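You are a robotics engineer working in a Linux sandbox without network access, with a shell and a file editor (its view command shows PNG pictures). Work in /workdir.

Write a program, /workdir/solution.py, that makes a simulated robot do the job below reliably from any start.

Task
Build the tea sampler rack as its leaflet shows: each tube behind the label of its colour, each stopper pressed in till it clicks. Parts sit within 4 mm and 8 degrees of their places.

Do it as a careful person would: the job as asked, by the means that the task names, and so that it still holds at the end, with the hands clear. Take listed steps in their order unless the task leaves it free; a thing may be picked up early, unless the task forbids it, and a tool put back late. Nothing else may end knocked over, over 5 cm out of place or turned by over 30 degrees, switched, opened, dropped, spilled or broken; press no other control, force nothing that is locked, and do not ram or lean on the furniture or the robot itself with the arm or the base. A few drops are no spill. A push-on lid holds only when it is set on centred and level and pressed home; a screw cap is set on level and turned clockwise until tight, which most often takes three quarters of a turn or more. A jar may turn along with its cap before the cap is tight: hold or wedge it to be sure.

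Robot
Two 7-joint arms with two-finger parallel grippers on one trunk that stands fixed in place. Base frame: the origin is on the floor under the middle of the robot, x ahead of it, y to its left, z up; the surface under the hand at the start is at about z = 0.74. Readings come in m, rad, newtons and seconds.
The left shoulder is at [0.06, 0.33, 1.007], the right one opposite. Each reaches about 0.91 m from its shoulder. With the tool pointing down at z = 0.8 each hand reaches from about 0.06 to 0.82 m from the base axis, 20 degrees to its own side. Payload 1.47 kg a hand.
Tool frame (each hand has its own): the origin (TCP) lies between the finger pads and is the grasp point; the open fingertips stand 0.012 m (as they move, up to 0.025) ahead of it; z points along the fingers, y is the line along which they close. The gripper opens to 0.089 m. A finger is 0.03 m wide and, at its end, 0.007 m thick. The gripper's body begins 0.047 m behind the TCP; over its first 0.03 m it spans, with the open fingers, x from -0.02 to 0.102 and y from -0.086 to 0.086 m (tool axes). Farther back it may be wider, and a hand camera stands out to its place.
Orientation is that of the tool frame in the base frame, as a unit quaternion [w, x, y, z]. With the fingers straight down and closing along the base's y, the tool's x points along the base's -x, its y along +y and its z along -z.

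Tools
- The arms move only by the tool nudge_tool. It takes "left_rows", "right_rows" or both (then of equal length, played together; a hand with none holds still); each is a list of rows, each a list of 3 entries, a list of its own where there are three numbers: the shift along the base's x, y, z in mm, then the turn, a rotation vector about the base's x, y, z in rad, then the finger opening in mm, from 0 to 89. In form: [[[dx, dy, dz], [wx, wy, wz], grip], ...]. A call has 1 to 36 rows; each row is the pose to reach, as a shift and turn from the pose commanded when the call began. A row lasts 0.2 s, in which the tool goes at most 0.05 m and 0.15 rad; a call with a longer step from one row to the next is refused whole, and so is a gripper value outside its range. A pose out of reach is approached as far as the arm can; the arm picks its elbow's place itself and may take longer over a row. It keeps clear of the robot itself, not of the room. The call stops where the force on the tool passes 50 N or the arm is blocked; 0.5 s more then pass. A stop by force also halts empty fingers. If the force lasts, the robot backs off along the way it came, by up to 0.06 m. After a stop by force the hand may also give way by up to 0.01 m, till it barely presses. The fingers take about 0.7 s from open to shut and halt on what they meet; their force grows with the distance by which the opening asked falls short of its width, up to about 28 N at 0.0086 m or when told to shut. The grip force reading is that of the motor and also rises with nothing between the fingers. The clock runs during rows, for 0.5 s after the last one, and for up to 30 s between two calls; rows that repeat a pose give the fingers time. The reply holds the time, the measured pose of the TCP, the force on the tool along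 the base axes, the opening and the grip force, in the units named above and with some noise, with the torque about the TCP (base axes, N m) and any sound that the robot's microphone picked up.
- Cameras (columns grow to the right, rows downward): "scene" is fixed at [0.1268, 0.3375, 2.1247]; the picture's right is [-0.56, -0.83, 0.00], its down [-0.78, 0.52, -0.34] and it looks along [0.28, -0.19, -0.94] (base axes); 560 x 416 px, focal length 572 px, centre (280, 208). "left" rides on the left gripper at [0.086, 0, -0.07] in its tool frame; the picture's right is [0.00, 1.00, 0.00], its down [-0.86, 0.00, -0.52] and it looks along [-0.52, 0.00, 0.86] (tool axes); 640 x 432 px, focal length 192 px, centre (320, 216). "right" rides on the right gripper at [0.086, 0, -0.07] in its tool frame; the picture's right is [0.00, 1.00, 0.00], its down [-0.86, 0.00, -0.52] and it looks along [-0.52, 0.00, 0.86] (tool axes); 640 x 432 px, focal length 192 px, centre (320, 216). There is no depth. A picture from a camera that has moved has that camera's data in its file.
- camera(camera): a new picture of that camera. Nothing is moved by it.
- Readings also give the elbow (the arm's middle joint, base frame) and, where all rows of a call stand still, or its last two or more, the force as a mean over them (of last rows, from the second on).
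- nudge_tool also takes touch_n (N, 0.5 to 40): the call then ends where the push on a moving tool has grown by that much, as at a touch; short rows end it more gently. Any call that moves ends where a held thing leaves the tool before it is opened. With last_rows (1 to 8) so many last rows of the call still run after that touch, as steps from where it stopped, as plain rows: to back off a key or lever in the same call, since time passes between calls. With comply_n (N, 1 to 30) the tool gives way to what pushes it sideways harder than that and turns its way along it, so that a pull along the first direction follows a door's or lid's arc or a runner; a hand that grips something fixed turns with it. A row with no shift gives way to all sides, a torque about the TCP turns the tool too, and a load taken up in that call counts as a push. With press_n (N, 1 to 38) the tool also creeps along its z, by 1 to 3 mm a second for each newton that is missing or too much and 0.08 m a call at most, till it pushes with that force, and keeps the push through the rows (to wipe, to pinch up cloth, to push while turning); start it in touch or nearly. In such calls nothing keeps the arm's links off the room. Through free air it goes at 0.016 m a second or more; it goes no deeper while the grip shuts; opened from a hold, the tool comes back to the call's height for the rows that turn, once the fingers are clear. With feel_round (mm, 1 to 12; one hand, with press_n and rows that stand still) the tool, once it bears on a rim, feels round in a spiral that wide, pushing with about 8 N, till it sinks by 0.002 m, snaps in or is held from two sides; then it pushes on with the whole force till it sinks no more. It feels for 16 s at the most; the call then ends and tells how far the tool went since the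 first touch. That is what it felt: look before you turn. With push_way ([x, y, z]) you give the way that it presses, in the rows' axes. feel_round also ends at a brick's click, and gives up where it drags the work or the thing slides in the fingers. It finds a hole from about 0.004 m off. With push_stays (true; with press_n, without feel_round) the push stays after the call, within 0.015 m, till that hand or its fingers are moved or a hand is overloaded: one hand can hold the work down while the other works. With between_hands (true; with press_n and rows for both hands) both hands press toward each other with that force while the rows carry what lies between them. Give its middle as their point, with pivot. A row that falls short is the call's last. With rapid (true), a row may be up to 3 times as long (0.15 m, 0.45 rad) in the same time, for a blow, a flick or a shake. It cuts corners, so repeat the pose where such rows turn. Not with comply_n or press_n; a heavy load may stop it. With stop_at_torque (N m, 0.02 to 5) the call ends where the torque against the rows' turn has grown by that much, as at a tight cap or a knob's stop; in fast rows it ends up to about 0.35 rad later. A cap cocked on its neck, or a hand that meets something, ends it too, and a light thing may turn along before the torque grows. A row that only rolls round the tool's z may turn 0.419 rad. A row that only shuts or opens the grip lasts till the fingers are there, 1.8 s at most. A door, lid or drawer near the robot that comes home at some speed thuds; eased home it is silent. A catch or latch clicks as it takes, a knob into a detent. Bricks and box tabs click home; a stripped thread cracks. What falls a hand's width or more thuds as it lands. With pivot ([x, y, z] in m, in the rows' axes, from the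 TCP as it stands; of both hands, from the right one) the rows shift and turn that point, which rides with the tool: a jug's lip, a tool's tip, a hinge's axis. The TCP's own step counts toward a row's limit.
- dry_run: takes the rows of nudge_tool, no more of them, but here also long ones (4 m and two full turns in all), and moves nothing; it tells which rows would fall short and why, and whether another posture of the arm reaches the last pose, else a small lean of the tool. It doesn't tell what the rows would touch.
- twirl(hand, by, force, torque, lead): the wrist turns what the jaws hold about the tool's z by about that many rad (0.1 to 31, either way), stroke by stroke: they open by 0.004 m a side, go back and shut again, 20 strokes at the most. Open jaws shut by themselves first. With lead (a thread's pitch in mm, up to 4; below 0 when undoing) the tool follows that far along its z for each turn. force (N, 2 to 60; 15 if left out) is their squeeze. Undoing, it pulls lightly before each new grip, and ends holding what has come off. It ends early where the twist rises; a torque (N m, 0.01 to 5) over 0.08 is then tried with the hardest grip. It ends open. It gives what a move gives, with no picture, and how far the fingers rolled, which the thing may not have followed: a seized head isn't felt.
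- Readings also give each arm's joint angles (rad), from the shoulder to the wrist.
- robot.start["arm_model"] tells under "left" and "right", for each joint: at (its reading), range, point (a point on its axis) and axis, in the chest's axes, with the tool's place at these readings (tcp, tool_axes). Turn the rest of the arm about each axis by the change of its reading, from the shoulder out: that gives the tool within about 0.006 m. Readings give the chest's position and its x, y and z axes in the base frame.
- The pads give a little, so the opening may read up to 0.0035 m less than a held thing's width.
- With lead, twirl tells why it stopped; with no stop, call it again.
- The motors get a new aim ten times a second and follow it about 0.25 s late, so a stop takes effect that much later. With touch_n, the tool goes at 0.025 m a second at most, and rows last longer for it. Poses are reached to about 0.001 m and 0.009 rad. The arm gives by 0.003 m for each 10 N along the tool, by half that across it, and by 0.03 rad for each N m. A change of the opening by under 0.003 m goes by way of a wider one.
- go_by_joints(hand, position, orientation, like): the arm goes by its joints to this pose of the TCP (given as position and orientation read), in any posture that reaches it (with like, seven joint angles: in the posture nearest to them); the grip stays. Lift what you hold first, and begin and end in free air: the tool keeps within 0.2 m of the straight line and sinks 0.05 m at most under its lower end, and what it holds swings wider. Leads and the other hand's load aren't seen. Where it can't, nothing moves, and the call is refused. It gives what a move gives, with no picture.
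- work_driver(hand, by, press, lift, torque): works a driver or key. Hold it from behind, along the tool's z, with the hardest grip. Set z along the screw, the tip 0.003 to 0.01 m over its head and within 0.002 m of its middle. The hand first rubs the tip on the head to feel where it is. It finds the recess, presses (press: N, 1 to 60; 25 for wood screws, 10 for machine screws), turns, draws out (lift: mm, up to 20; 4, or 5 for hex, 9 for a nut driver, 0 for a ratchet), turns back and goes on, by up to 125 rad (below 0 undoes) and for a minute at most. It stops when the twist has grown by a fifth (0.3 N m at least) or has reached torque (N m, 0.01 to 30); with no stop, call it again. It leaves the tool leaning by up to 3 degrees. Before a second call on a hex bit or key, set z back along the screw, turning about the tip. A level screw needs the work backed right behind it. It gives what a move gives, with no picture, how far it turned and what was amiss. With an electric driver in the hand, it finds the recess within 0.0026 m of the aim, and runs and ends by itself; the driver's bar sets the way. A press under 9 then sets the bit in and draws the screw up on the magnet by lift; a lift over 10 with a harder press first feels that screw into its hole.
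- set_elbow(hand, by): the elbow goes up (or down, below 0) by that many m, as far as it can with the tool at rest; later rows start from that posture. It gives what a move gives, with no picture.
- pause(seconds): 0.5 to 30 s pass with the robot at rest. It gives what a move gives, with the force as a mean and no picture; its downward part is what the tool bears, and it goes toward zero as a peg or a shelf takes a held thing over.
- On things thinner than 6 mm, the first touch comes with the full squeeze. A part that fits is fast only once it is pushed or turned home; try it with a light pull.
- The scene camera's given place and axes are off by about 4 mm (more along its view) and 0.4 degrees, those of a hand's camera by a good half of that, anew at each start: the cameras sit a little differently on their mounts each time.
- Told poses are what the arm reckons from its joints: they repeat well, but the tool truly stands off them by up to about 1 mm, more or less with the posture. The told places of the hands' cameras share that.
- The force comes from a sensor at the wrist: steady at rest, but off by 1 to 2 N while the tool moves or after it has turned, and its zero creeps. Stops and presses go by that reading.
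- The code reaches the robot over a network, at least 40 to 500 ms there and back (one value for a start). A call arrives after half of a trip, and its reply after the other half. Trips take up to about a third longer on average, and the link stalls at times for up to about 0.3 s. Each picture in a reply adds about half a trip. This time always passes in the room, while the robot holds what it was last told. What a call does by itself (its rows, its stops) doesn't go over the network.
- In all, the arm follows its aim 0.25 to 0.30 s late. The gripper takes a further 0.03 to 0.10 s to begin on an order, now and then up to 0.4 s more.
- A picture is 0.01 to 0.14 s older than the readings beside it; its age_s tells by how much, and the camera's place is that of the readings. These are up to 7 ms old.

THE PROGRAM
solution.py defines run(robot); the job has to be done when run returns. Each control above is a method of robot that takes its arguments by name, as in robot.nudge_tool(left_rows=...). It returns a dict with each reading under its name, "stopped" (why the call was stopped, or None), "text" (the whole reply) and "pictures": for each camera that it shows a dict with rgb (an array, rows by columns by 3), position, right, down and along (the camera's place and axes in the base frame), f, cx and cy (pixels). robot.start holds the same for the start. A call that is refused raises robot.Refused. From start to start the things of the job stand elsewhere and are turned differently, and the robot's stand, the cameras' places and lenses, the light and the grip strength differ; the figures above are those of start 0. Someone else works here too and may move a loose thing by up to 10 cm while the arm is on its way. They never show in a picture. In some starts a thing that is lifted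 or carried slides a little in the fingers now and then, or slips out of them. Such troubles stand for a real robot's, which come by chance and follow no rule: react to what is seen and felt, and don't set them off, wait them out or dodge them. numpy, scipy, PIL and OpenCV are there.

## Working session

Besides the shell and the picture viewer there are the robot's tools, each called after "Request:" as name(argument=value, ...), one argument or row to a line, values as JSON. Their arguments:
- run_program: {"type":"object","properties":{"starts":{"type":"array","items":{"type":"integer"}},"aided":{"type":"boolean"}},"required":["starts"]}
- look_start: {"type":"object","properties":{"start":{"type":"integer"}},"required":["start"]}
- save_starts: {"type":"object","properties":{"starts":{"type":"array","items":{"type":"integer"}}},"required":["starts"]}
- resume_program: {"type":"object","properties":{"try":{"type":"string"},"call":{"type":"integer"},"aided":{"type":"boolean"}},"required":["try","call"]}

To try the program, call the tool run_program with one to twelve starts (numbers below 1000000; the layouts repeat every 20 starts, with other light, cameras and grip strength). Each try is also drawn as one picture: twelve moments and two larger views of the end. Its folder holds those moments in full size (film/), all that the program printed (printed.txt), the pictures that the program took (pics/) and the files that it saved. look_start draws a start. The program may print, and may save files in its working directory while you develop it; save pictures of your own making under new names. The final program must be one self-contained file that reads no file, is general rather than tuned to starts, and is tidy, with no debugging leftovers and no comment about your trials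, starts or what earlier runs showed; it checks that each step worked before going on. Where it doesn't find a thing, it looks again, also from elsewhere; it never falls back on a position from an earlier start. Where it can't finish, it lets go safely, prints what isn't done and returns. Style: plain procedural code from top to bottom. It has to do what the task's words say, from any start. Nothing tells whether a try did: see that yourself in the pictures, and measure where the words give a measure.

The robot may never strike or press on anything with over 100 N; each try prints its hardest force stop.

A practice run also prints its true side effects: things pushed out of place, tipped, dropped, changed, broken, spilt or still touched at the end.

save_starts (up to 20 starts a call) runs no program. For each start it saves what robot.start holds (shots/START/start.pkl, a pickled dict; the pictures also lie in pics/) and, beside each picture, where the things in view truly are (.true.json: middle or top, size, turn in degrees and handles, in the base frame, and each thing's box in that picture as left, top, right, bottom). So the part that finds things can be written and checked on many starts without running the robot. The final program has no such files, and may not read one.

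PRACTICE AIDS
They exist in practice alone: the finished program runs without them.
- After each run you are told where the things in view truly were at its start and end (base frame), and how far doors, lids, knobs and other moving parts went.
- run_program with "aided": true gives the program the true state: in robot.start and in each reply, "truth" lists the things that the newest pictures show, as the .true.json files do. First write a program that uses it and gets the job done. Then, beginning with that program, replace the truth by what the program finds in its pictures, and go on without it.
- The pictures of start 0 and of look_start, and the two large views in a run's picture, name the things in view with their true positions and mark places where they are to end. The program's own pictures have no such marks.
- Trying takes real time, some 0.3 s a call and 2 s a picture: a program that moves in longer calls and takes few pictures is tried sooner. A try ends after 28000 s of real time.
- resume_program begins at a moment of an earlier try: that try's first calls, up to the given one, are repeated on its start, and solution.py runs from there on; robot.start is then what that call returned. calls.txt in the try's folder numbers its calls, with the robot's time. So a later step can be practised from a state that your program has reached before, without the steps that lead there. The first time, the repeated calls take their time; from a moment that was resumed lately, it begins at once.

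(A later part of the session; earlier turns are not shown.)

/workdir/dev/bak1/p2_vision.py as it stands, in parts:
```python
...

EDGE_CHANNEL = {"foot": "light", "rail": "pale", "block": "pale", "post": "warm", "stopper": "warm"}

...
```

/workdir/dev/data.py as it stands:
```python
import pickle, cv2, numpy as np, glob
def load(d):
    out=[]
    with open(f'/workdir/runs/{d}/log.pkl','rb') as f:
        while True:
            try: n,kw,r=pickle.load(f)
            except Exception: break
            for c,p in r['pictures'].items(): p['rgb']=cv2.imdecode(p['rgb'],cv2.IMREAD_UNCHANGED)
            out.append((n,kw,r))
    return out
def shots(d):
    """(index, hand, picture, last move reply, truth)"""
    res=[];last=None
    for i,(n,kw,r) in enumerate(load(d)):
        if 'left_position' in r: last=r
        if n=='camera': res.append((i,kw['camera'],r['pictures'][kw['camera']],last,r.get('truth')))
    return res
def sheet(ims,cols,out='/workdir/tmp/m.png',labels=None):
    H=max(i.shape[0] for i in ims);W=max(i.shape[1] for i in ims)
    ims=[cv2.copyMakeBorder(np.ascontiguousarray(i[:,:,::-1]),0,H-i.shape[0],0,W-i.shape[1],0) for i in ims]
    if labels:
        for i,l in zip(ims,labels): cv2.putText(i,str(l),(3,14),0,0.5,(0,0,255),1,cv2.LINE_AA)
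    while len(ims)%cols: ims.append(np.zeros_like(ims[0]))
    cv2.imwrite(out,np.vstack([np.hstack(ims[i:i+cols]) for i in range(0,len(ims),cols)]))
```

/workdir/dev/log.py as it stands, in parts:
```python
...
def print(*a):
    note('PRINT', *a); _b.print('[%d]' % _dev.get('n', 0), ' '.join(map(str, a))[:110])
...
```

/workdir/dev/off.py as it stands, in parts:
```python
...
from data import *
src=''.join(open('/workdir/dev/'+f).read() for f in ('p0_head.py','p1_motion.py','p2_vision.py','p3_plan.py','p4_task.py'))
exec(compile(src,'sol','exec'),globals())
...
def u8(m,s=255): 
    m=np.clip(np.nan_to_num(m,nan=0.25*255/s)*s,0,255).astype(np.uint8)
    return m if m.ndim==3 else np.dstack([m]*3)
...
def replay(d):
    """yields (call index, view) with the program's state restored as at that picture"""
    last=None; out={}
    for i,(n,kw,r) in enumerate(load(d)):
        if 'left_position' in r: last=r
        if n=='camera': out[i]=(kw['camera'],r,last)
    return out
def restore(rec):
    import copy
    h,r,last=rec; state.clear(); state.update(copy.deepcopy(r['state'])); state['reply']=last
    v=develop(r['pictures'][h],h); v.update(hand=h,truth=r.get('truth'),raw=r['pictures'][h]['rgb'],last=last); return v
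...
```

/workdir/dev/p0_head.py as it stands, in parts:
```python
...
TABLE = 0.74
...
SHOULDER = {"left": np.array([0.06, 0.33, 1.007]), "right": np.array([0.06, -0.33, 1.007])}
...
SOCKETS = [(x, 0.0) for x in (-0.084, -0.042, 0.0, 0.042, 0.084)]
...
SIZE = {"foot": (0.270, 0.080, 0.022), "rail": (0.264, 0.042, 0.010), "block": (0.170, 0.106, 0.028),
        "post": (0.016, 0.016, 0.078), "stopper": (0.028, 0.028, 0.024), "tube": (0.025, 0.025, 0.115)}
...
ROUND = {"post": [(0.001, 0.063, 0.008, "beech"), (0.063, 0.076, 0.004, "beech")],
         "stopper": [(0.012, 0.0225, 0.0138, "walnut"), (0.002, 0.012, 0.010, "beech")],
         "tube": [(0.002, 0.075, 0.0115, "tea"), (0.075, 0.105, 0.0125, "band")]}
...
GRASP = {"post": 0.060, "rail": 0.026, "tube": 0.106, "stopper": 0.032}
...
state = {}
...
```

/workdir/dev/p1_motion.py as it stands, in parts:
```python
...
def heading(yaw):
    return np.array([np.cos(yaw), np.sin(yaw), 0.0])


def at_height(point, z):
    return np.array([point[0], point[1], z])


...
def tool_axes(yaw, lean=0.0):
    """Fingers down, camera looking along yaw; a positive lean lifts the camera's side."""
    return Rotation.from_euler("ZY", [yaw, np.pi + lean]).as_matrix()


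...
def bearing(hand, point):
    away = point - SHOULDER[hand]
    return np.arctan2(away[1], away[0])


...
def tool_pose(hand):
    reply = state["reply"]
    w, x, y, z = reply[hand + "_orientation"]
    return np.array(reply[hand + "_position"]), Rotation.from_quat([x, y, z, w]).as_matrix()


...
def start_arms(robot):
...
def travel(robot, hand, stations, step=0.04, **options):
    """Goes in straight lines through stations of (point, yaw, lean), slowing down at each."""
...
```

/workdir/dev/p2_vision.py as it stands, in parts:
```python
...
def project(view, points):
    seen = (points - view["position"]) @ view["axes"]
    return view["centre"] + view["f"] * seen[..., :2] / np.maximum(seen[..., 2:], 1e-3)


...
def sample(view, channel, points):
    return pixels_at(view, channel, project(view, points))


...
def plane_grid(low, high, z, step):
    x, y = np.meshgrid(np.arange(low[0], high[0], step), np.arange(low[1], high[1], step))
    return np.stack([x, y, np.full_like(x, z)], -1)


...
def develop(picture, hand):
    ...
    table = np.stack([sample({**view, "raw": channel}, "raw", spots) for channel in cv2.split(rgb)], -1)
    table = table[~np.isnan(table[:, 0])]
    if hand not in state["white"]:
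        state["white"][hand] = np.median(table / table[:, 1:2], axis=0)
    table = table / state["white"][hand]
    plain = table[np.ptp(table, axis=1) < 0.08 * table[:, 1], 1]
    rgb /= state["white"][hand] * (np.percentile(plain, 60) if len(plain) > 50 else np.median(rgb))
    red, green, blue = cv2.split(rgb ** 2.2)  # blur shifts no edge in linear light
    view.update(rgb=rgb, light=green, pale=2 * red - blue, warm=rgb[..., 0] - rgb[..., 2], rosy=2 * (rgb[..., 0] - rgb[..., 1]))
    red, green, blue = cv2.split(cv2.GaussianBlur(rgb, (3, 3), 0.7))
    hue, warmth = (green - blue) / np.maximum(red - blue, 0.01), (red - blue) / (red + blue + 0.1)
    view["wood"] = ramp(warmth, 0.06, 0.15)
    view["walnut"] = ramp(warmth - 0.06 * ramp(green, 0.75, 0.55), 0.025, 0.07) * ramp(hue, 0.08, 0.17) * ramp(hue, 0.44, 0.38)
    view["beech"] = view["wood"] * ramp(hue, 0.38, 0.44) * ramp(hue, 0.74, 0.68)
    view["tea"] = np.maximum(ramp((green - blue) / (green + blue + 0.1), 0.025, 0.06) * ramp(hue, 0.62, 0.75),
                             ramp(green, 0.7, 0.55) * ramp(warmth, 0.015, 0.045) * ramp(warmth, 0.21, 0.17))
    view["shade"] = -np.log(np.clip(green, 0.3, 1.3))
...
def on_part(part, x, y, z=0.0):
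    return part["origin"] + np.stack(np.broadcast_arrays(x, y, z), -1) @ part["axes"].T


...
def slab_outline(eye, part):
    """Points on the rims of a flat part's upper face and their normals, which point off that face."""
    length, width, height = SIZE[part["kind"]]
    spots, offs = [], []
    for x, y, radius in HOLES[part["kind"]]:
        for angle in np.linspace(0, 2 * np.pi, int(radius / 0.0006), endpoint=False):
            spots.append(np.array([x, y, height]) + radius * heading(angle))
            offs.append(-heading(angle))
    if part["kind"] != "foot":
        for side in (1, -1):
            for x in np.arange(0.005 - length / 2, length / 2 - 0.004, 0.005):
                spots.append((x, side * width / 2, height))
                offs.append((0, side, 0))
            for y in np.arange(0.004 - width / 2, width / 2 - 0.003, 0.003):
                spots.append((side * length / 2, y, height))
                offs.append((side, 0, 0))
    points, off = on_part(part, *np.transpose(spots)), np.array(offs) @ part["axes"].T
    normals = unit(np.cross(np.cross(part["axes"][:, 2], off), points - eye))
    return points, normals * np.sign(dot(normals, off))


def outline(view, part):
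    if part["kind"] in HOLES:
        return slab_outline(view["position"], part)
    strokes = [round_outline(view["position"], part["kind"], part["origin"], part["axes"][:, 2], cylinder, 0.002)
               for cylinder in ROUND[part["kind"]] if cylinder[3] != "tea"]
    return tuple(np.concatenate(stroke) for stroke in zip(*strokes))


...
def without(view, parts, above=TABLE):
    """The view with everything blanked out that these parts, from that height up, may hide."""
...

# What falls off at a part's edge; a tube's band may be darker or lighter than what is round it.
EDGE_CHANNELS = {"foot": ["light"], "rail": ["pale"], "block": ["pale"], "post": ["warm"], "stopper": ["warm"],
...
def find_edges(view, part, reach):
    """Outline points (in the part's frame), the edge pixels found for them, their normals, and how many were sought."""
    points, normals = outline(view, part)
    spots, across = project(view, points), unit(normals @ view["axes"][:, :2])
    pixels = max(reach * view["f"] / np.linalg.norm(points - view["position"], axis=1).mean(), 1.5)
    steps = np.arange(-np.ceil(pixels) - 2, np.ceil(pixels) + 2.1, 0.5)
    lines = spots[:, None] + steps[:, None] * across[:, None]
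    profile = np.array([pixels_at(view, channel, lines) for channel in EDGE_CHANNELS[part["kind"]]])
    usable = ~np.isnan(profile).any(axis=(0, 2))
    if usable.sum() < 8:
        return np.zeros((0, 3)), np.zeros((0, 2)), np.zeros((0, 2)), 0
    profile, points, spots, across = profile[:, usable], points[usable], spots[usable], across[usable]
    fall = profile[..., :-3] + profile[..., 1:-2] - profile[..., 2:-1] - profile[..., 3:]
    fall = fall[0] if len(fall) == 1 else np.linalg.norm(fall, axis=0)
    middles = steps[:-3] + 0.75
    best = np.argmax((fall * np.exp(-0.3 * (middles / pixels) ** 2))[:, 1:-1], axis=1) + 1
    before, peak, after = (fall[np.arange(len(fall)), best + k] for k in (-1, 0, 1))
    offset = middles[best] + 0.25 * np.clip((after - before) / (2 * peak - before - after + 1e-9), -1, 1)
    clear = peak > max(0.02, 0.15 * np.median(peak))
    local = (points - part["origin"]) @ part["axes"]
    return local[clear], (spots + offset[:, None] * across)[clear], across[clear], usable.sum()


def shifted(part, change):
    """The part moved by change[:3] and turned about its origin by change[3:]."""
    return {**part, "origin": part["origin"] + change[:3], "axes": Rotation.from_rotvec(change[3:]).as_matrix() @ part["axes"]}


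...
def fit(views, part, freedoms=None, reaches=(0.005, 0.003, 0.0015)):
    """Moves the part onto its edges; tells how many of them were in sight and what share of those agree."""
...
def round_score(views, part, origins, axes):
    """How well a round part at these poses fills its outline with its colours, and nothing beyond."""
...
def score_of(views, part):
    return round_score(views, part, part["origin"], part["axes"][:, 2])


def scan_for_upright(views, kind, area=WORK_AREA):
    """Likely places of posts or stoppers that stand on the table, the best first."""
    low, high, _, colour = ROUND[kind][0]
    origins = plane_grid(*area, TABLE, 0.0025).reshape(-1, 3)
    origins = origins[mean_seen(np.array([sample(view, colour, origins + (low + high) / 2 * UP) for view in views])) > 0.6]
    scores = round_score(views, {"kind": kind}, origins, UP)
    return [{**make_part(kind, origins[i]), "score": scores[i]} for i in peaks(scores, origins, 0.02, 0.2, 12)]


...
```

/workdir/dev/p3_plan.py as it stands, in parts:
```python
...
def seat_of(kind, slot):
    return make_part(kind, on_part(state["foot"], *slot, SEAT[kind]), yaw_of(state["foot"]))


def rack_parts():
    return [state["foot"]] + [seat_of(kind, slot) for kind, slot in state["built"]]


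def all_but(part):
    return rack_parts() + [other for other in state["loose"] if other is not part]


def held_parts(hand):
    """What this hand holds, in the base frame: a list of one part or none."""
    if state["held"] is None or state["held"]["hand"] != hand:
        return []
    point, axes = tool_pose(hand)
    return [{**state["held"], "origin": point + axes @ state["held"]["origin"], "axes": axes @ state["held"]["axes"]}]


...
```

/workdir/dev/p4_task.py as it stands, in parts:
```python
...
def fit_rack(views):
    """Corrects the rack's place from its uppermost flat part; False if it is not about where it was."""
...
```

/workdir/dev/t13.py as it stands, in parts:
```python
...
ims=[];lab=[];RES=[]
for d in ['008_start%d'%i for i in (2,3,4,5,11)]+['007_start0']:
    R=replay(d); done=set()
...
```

View /workdir/tmp/m.png

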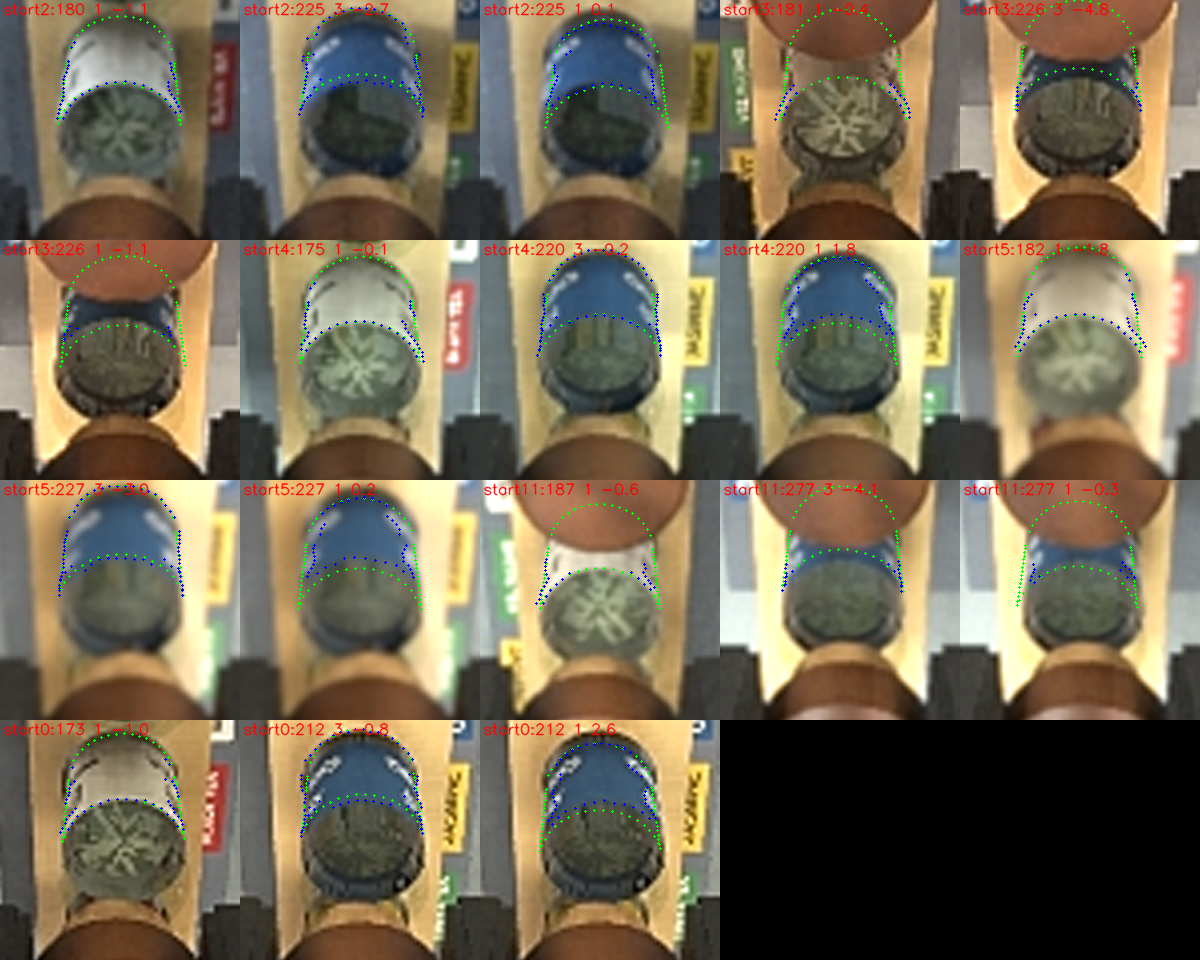

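```bash
cd /workdir/dev; cat > t14.py <<'E'
from off import *
import io,contextlib
RES=[]
for d in ['008_start%d'%i for i in (2,3,4,5,11)]+['007_start0']:
    R=replay(d); done=set(); out=[]
    for i in sorted(R):
        st=R[i][1]['state']
        if st['held'] and st['held']['kind'] in('stopper','tube') and st['held']['hand']==R[i][0]:
            v=restore(R[i]); h=held_parts(v['hand'])[0]; kind=h['kind']
            k=len(st['built'])-(8 if kind=='stopper' else 3); slot=SOCKETS[k]; t=seat_of('tube',slot)
            if np.linalg.norm((h['origin']-t['origin'])[:2])>0.01 or (kind,k) in done: continue
            done.add((kind,k)); A=tool_pose(v['hand'])[1]
            near=lambda name,p:np.array(min([x for x in v['truth'] if x['name'].endswith(name)],key=lambda x:np.linalg.norm(np.array(x['centre'])-p))['centre'])-p
            eh=near(kind,on_part(h,0,0,SIZE[kind][2]/2))@A
            with contextlib.redirect_stdout(io.StringIO()): fit_rack([without(v,[h])])
            er=near('rail',on_part(seat_of('rail',(0,0)),0,0,0.005))@A
            cam=((v['position']-state['foot']['origin'])@state['foot']['axes'])[0]
            out.append('%s c%4.0f r%4.1f h%4.1f'%(kind[0],1000*cam,1000*er[0],1000*eh[0])); RES.append((kind=='tube',abs(cam)>0.14,er[0],eh[0],er[1],eh[1]))
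    print(d[4:]); print('  ',' | '.join(out[:5])); print('  ',' | '.join(out[5:]))
RES=np.array(RES)
for t in (0,1):
  for o in (0,1):
    a=1000*RES[(RES[:,0]==t)&(RES[:,1]==o),2:]; a=np.c_[a,a[:,0]-a[:,1],a[:,2]-a[:,3]]; print('tube' if t else 'stopper','outside' if o else 'inside',len(a),np.round(a.mean(0),2),np.round(a.std(0),2))
E
python3 t14.py
```

```text
start2
   t c-169 r 0.5 h 0.6 | t c-127 r 0.4 h 0.7 | t c -85 r 0.3 h 0.1 | t c -44 r 0.4 h 0.1 | t c  -1 r 0.3 h 0.1
   s c   1 r-0.7 h-0.1 | s c  44 r-0.9 h 1.0 | s c  87 r-0.3 h 0.4 | s c 127 r 0.1 h 0.0 | s c 170 r-0.0 h 0.9
start3
   t c   5 r 0.4 h 0.9 | t c  48 r 0.1 h 1.1 | t c  88 r 0.2 h-0.4 | t c 131 r 0.4 h 0.2 | t c 172 r-0.9 h 0.9
   s c-167 r-1.5 h-1.1 | s c-126 r-1.2 h-1.4 | s c -84 r-1.4 h-0.3 | s c -42 r-1.5 h-0.8 | s c  -1 r-2.0 h 0.4
start4
   t c-172 r-0.5 h-0.3 | t c-130 r-0.6 h-0.3 | t c -87 r-0.5 h-0.5 | t c -46 r-0.5 h 0.4 | t c  -3 r-0.3 h-0.7
   s c   4 r 0.1 h 0.7 | s c  46 r 0.1 h 0.6 | s c  88 r 0.7 h 0.8 | s c 131 r 1.0 h 1.2 | s c 173 r 0.9 h 0.4
start5
   t c-171 r-0.2 h-0.1 | t c-129 r-0.2 h-0.4 | t c -87 r-0.3 h-0.4 | t c -44 r-0.3 h-0.3 | t c  -3 r-0.6 h-0.8
   s c   4 r 0.5 h 0.2 | s c  45 r 0.4 h 0.7 | s c  87 r-0.8 h 0.3 | s c 130 r-0.4 h 0.8 | s c 170 r-2.8 h 1.5
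start11
   t c-170 r-1.2 h 0.6 | t c-130 r-0.8 h-0.2 | t c -87 r-0.7 h 0.6 | t c -46 r-0.7 h-0.6 | t c  -3 r-0.6 h 0.3
   s c-170 r-2.6 h 0.7 | s c-130 r 0.6 h-0.0 | s c -86 r 0.1 h-0.0 | s c -45 r 0.4 h 0.9 | s c  -4 r 0.8 h 1.0
start0
   t c-168 r-0.6 h-0.3 | t c-125 r-0.1 h-0.1 | t c -84 r-0.1 h-0.3 | t c -43 r-0.1 h-0.4 | t c   1 r-0.7 h-0.4
   s c   2 r 0.6 h 0.9 | s c  45 r 0.5 h 1.3 | s c  87 r 0.5 h 1.4 | s c 130 r 0.8 h-0.0 | s c 171 r 0.8 h-0.1
stopper inside 24 [-0.09  0.42  0.47  0.23 -0.5   0.24] [0.82 0.66 1.1  0.53 0.71 0.94]
stopper outside 6 [-0.86  0.39  0.46  0.23 -1.24  0.24] [1.52 0.79 0.94 0.54 1.89 0.9 ]
tube inside 24 [-0.2  -0.06 -0.48 -0.13 -0.14 -0.35] [0.41 0.5  0.7  0.61 0.5  0.6 ]
tube outside 6 [-0.47  0.24  0.07 -0.22 -0.72  0.29] [0.54 0.5  1.03 0.41 0.77 1.09]
```

```bash
cd /workdir/dev; python3 - <<'E'
s=open('p2_vision.py').read()
o=open('bak1/p2_vision.py').read()
old=s[s.index("# What falls off at a part's edge"):s.index('    middles = steps[:-3]')]
s=s.replace(old,o[o.index('EDGE_CHANNEL ='):o.index('    middles = steps[:-3]')])
s=s.replace(', rosy=2 * (rgb[..., 0] - rgb[..., 1]))',')')
s=s.replace('''               for cylinder in ROUND[part["kind"]] if cylinder[3] != "tea"]''','''               for cylinder in ROUND[part["kind"]]]''')
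s=s.replace('''def scan_for_upright(''','''def refine(views, part, first, second):
    """Moves a round part by up to these two changes either way to where it scores best."""
    changes = np.array([a * first + b * second for a in np.linspace(-1, 1, 15) for b in np.linspace(-1, 1, 15)])
    axes = Rotation.from_rotvec(changes[:, 3:]).apply(part["axes"][:, 2])
    scores = round_score(views, part, part["origin"] + changes[:, :3], axes)
    weights = np.exp(25 * (scores - scores.max()))
    return {**shifted(part, weights @ changes / weights.sum()), "score": scores.max()}


def scan_for_upright(''')
s=s.replace('''            for y in np.arange(0.004 - width / 2, width / 2 - 0.003, 0.003):
''','''            if part["kind"] == "rail" and 0.01 < side * (eye - part["origin"]) @ part["axes"][:, 0] - length / 2:
                continue  # its end face would pass for the upper face
            for y in np.arange(0.004 - width / 2, width / 2 - 0.003, 0.003):
''')
open('p2_vision.py','w').write(s)
E
python3 t14.py | tail -4; cat > t15.py <<'E'
from off import *
S={}
def nearer(view,part,parts):
    d=lambda p:np.hypot(*(p['origin']-view['position'])[:2])
    return [p for p in parts if p['kind'] in ROUND and d(p)<d(part)-0.01]
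for d in ['008_start%d'%i for i in (1,2,3,4,5,11)]+['007_start0']:
    R=replay(d); nb=0
    for i in sorted(R):
        st=R[i][1]['state']
        if st['held'] and st['held']['hand']==R[i][0]:
            v=restore(R[i]); h=held_parts(v['hand'])[0]; kind=h['kind']; P,A=tool_pose(v['hand'])
            if P[2]>1.03: continue
            if kind=='rail':
                g=fit([v],h,np.eye(6)); q=g['agree']
            else:
                turn=0.2*A[:,1]; pivot=P+0.01*A[:,2]
                g=refine([v],h,np.r_[0.014*A[:,2],0,0,0],np.r_[np.cross(turn,h['origin']-pivot),turn]); q=g['score']
            m=(on_part(g,0,0,GRASP[kind]-0.01)-on_part(h,0,0,GRASP[kind]-0.01))@A
            tilt=np.degrees(Rotation.from_matrix(g['axes']@h['axes'].T).as_rotvec()@A)
            S.setdefault('held '+kind,[]).append([1000*m[0],1000*m[2],tilt[1],q,score_of([v],h) if kind!='rail' else tilt[2]])
        if len(st['built'])>nb:
            nb=len(st['built']); v=restore(R[i]); kind,slot=st['built'][-1]; p=seat_of(kind,slot)
            if kind=='rail': continue
            if kind=='tube': p['colour']=st['labels'][SOCKETS.index(slot)]
            vv=without(v,nearer(v,p,rack_parts()))
            g=refine([vv],p,0.005*np.eye(6)[0],0.005*np.eye(6)[1])
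            g2=refine([vv],shifted(p,-0.013*np.eye(6)[2]),0.005*np.eye(6)[0],0.005*np.eye(6)[1])
            S.setdefault('seat '+kind+' '+(p.get('colour') or ''),[]).append([1000*np.linalg.norm(g['origin']-p['origin']),g['score'],g2['score']])
for k,a in sorted(S.items()): print(k,len(a)); print(np.round(np.percentile(a,[0,10,50,90,100],axis=0).T,2).tolist())
E
python3 t15.py
```

```text
stopper inside 24 [-0.09  0.42  0.47  0.23 -0.5   0.24] [0.82 0.66 1.1  0.53 0.71 0.94]
stopper outside 6 [ 0.02  0.39  0.46  0.23 -0.36  0.24] [0.59 0.79 0.86 0.54 1.07 0.91]
tube inside 24 [-0.2  -0.06 -0.48 -0.13 -0.14 -0.35] [0.41 0.5  0.7  0.61 0.5  0.6 ]
tube outside 6 [-0.17  0.24  0.11 -0.22 -0.41  0.33] [0.61 0.5  1.02 0.41 0.53 1.07]
held post 14
[[-0.01, -0.0, 0.01, 0.03, 0.04], [-0.69, 0.05, 5.03, 10.44, 11.75], [-6.69, -5.09, -0.48, 4.06, 4.61], [0.5, 0.52, 0.61, 0.73, 0.74], [0.27, 0.32, 0.45, 0.51, 0.55]]
held rail 14
[[-0.15, 0.06, 0.49, 0.82, 1.15], [-0.77, -0.71, -0.58, -0.14, 0.03], [-0.22, -0.19, -0.05, 0.0, 0.03], [0.86, 0.91, 0.95, 0.98, 0.99], [-0.13, -0.09, 0.07, 0.22, 0.25]]
held stopper 32
[[-0.13, -0.08, -0.0, 0.02, 0.09], [-2.47, -1.95, -0.42, 1.65, 3.04], [-11.4, -11.02, -5.77, 3.22, 5.36], [0.13, 0.21, 0.35, 0.47, 0.5], [0.01, 0.03, 0.16, 0.3, 0.33]]
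held tube 31
[[-0.11, -0.04, -0.01, 0.01, 0.04], [-1.69, -0.59, 0.66, 3.45, 8.78], [-8.96, -5.99, -2.81, -1.78, -1.57], [0.26, 0.46, 0.69, 0.78, 0.82], [0.2, 0.28, 0.56, 0.67, 0.73]]
seat post  14
[[1.52, 2.15, 2.55, 3.31, 3.62], [0.69, 0.7, 0.88, 0.96, 0.99], [0.48, 0.56, 0.66, 0.78, 0.81]]
seat stopper  30
[[0.18, 0.25, 0.82, 1.75, 2.31], [0.07, 0.82, 0.95, 0.99, 1.0], [0.05, 0.31, 0.45, 0.64, 0.71]]
seat tube blue 6
[[0.08, 0.15, 0.32, 0.61, 0.62], [0.04, 0.05, 0.08, 0.09, 0.1], [0.05, 0.05, 0.08, 0.1, 0.1]]
seat tube cream 6
[[0.11, 0.12, 0.16, 0.31, 0.38], [0.02, 0.02, 0.03, 0.07, 0.08], [0.0, 0.0, 0.02, 0.05, 0.07]]
seat tube green 6
[[0.78, 0.97, 1.31, 2.04, 2.29], [0.07, 0.08, 0.13, 0.18, 0.2], [0.04, 0.06, 0.08, 0.1, 0.11]]
seat tube red 7
[[0.07, 0.1, 0.15, 0.34, 0.58], [0.05, 0.05, 0.06, 0.07, 0.07], [0.02, 0.04, 0.06, 0.08, 0.08]]
seat tube yellow 6
[[0.26, 0.3, 0.37, 0.66, 0.66], [0.11, 0.18, 0.27, 0.29, 0.29], [0.09, 0.13, 0.24, 0.28, 0.3]]
```

```bash
cd /workdir/dev; cat > t16.py <<'E'
from off import *
ims=[];lab=[]
def ov(v,p,size,c):
    img=u8(v['rgb'],170); img[np.isnan(v['mask'])]//=3
    z=256//size; M=np.array([[z,0,z*(size/2-c[0])],[0,z,z*(size/2-c[1])]],float)
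    im=cv2.warpAffine(img,M,(256,256),flags=cv2.INTER_CUBIC)
    P,N=outline(v,p)
    for q in project(v,P[~np.isnan(N[:,0])]): cv2.circle(im,tuple(np.round(M@[*q,1]).astype(int)),1,(0,255,0),-1)
    return im
for d in ['008_start%d'%i for i in (2,3,11)]:
    R=replay(d); nb=0; seen=set()
    for i in sorted(R):
        st=R[i][1]['state']
        if st['held'] and st['held']['hand']==R[i][0] and st['held']['kind'] not in seen|{'rail'}:
            v=restore(R[i]); h=held_parts(v['hand'])[0]; seen.add(h['kind'])
            ims.append(ov(v,h,128 if h['kind']!='stopper' else 85,project(v,on_part(h,0,0,0.6*SIZE[h['kind']][2])))); lab.append('held')
        if len(st['built'])>nb:
            nb=len(st['built'])
            if nb in (1,5):
                v=restore(R[i]); p=seat_of(*st['built'][-1]); ims.append(ov(v,p,85,project(v,on_part(p,0,0,0.6*SIZE[p['kind']][2])))); lab.append('seat')
sheet(ims,5,labels=lab)
E
python3 t16.py
```

```text
(no output)
```

View /workdir/tmp/m.png

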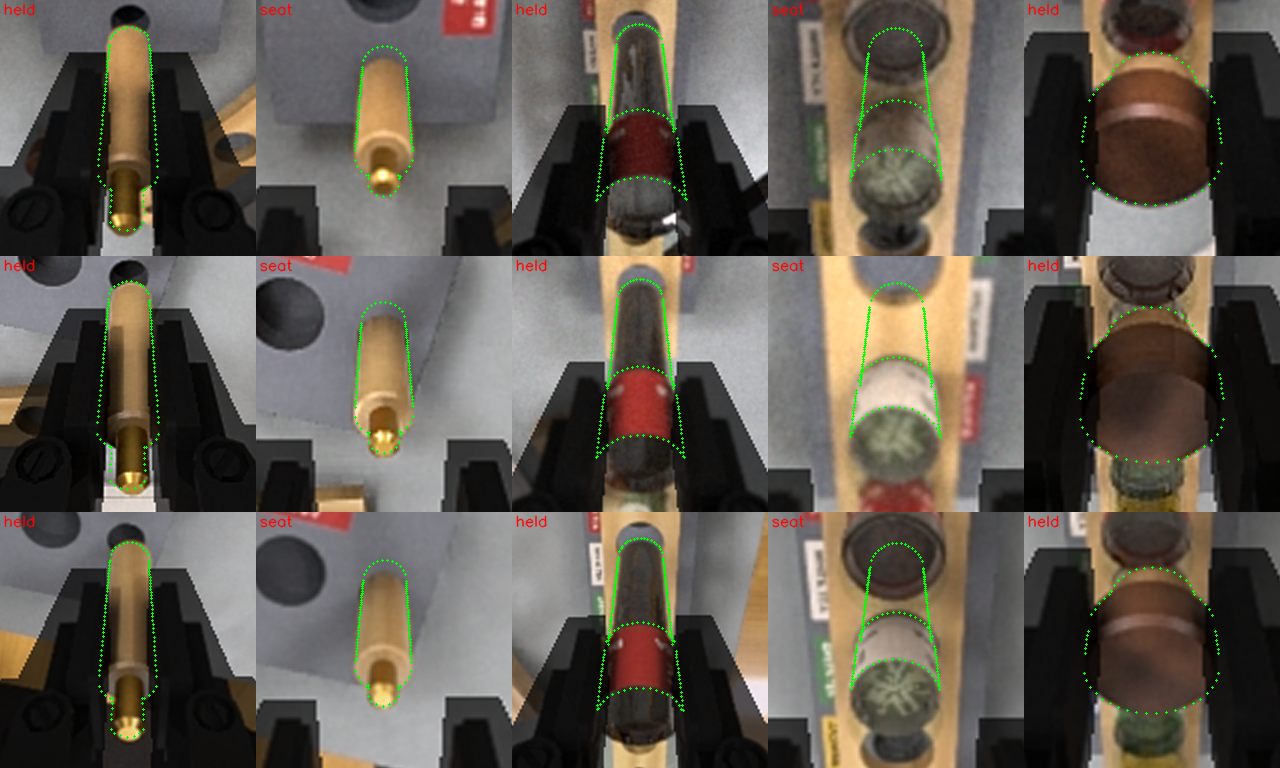

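```bash
cd /workdir/dev; cat > t17.py <<'E'
from off import *
q=lambda a:np.round(np.nanpercentile(a,[5,50,95]),2)
for d in ['008_start%d'%i for i in (1,2,3,4,5,6,7,11)]+['007_start0']:
    R=replay(d); B=[];T=[]
    for i in sorted(R)[4::2]:
        st=R[i][1]['state']; v=restore(R[i])
        r,g,b=cv2.split(cv2.GaussianBlur(v['rgb'],(3,3),0.7)); v['w']=(r-b)/(r+b+0.1); v['h']=(g-b)/np.maximum(r-b,0.01); v['g']=g
        tubes=[p for p in st['loose'] if p['kind']=='tube']+[{**seat_of(k,s),'colour':st['labels'][SOCKETS.index(s)]} for k,s in st['built'] if k=='tube']
        t=[p for p in tubes if p['colour']=='cream']
        G=plane_grid((0.3,-0.4),(0.55,0.4),TABLE,0.02).reshape(-1,3); vv=without(v,all_but(None)+held_parts(v['hand']))
        w=sample(vv,'w',G); 
        if np.isfinite(w).sum()>30: T.append(np.nanpercentile(w,[10,90]))
        if not t: continue
        t=t[0]; dist=lambda p:np.hypot(*(p['origin']-v['position'])[:2])
        if not 0.06<dist(t)<0.3: continue
        vv=without(v,[p for p in tubes+rack_parts() if p['kind'] in ROUND and dist(p)<dist(t)-0.01]+held_parts(v['hand']))
        to=v['position']-t['origin']; a,h=np.meshgrid(np.arctan2(to[1],to[0])+np.linspace(-.7,.7,7),np.linspace(0.081,0.099,5))
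        P=t['origin']+np.stack([0.0125*np.cos(a),0.0125*np.sin(a),h],-1)
        x=[sample(vv,k,P) for k in 'whg']
        if np.isfinite(x[0]).sum()>15: B.append([np.nanmedian(y) for y in x])
    B=np.array(B); T=np.array(T); print(d,len(B),'warmth',q(B[:,0]),'hue',q(B[:,1]),'green',q(B[:,2]),'| table warmth p10',q(T[:,0]),'p90',q(T[:,1]))
E
python3 t17.py 2>/dev/null
```

```text
008_start1 9 warmth [0.03 0.09 0.2 ] hue [-0.    0.5   0.53] green [0.66 0.9  1.06] | table warmth p10 [-0.01 -0.01 -0.01] p90 [0.   0.   0.02]
008_start2 4 warmth [0.06 0.09 0.15] hue [0.47 0.49 0.51] green [0.55 0.88 1.13] | table warmth p10 [-0.01 -0.01 -0.01] p90 [0.   0.02 0.02]
008_start3 5 warmth [0.06 0.07 0.09] hue [0.48 0.48 0.49] green [1.17 1.2  1.26] | table warmth p10 [-0.01 -0.01 -0.01] p90 [-0.    0.01  0.03]
008_start4 5 warmth [0.08 0.08 0.12] hue [0.47 0.49 0.51] green [0.8  0.99 1.13] | table warmth p10 [-0.01 -0.   -0.  ] p90 [0.   0.01 0.01]
008_start5 5 warmth [0.07 0.09 0.1 ] hue [0.49 0.49 0.54] green [0.67 0.81 0.95] | table warmth p10 [-0.01 -0.01 -0.  ] p90 [0.   0.   0.02]
```

```bash
cd /workdir/dev; cat > g3.py <<'E'

def run(robot):
    start_arms(robot)
    hand = "right"
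    travel(robot, "left", [(np.array([0.36, 0.42, 1.06]), bearing("left", np.array([0.36, 0.42, 1.06])) + 0.9, 0.0)])
    p0 = np.array([0.42, -0.2, 0.95]); y0 = bearing(hand, p0) - 3.1
    travel(robot, hand, [(p0, y0, 0.0)])
    aim = state["aim"][hand]; out = []; shown = 0
    for b, dist in ((0.2, 0.25), (0.2, 0.35), (0.2, 0.45), (0.2, 0.55), (0.2, 0.65), (0.7, 0.35), (0.7, 0.5), (0.7, 0.65), (1.1, 0.5)):
        for lean, z in ((-0.35, 0.765), (0.6, 0.77), (1.05, 0.77), (1.4, 0.795)):
            row = ""
            for rel in (0.4, 1.0, 1.6, 2.2, 2.7, 3.14, 3.6, 4.1, 4.7, 5.3, 5.8):
                p = at_height(SHOULDER[hand] + dist * heading(b), z); yaw = b - rel
                st = [(at_height(p, 0.93), (yaw + y0) / 2, 0.0), (at_height(p, 0.93), yaw, 0.0), (at_height(p, 0.93), yaw, lean), (p, yaw, lean)]
                rows = [[(1000 * (q - aim["point"])).tolist(), Rotation.from_matrix(tool_axes(y, l) @ aim["axes"].T).as_rotvec().tolist(), 40.0] for q, y, l in st]
                r = robot.dry_run(right_rows=rows)
                out.append((b, dist, lean, rel, {k: v for k, v in r.items() if k != "pictures"}))
    import pickle; pickle.dump(out, open("dry.pkl", "wb"))
    print(out[0][4]["text"][:300])
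E
cat p0_head.py p1_motion.py g3.py > ../solution.py
```

```text
(no output)
```

Request:
run_program(
  starts=[0],
)

```text
start 0: the program ran to its end; ended at 106 s after 398 calls; force stops 0; side effects: none; picture: runs/010_start0/film.png
truly, at the start (base frame, m): slate rack foot middle [0.411, 0.01, 0.751], turned 65.0 degrees; rack post middle [0.35, -0.17, 0.779], turned -60.0 degrees; rack post middle [0.424, -0.317, 0.779], turned -94.0 degrees; rack rail middle [0.568, -0.015, 0.745], turned -102.0 degrees; red sample tube middle [0.511, 0.231, 0.803], turned -115.0 degrees; cream sample tube middle [0.473, 0.281, 0.803], turned -115.0 degrees; green sample tube middle [0.537, 0.285, 0.803], turned -115.0 degrees; yellow sample tube middle [0.498, 0.336, 0.803], turned -115.0 degrees; blue sample tube middle [0.562, 0.34, 0.803], turned -115.0 degrees; tube stopper middle [0.524, -0.195, 0.752], turned -99.0 degrees; tube stopper middle [0.435, -0.274, 0.752], turned -54.0 degrees; tube stopper middle [0.628, -0.283, 0.752], turned -85.0 degrees; tube stopper middle [0.454, -0.208, 0.752], turned -98.0 degrees; tube stopper middle [0.603, -0.347, 0.752], turned -106.0 degrees; filling block middle [0.511, 0.297, 0.754], turned -115.0 degrees; leaflet middle [0.779, 0.234, 0.873], turned -94.0 degrees
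truly, at the end (base frame, m): slate rack foot middle [0.411, 0.01, 0.751], turned 65.0 degrees; rack post middle [0.35, -0.17, 0.779], turned -60.0 degrees; rack post middle [0.424, -0.317, 0.779], turned -94.0 degrees; rack rail middle [0.568, -0.015, 0.745], turned -102.0 degrees; red sample tube middle [0.511, 0.231, 0.803], turned -115.0 degrees; cream sample tube middle [0.473, 0.281, 0.803], turned -115.0 degrees; green sample tube middle [0.537, 0.285, 0.803], turned -115.0 degrees; yellow sample tube middle [0.498, 0.336, 0.803], turned -115.0 degrees; blue sample tube middle [0.562, 0.34, 0.803], turned -115.0 degrees; tube stopper middle [0.524, -0.195, 0.752], turned -99.0 degrees; tube stopper middle [0.435, -0.274, 0.752], turned -54.0 degrees; tube stopper middle [0.628, -0.283, 0.752], turned -85.0 degrees; tube stopper middle [0.454, -0.208, 0.752], turned -98.0 degrees; tube stopper middle [0.603, -0.347, 0.752], turned -106.0 degrees; filling block middle [0.511, 0.297, 0.754], turned -115.0 degrees; leaflet middle [0.781, -0.22, 0.873], turned 90.0 degrees
every row is in reach
```

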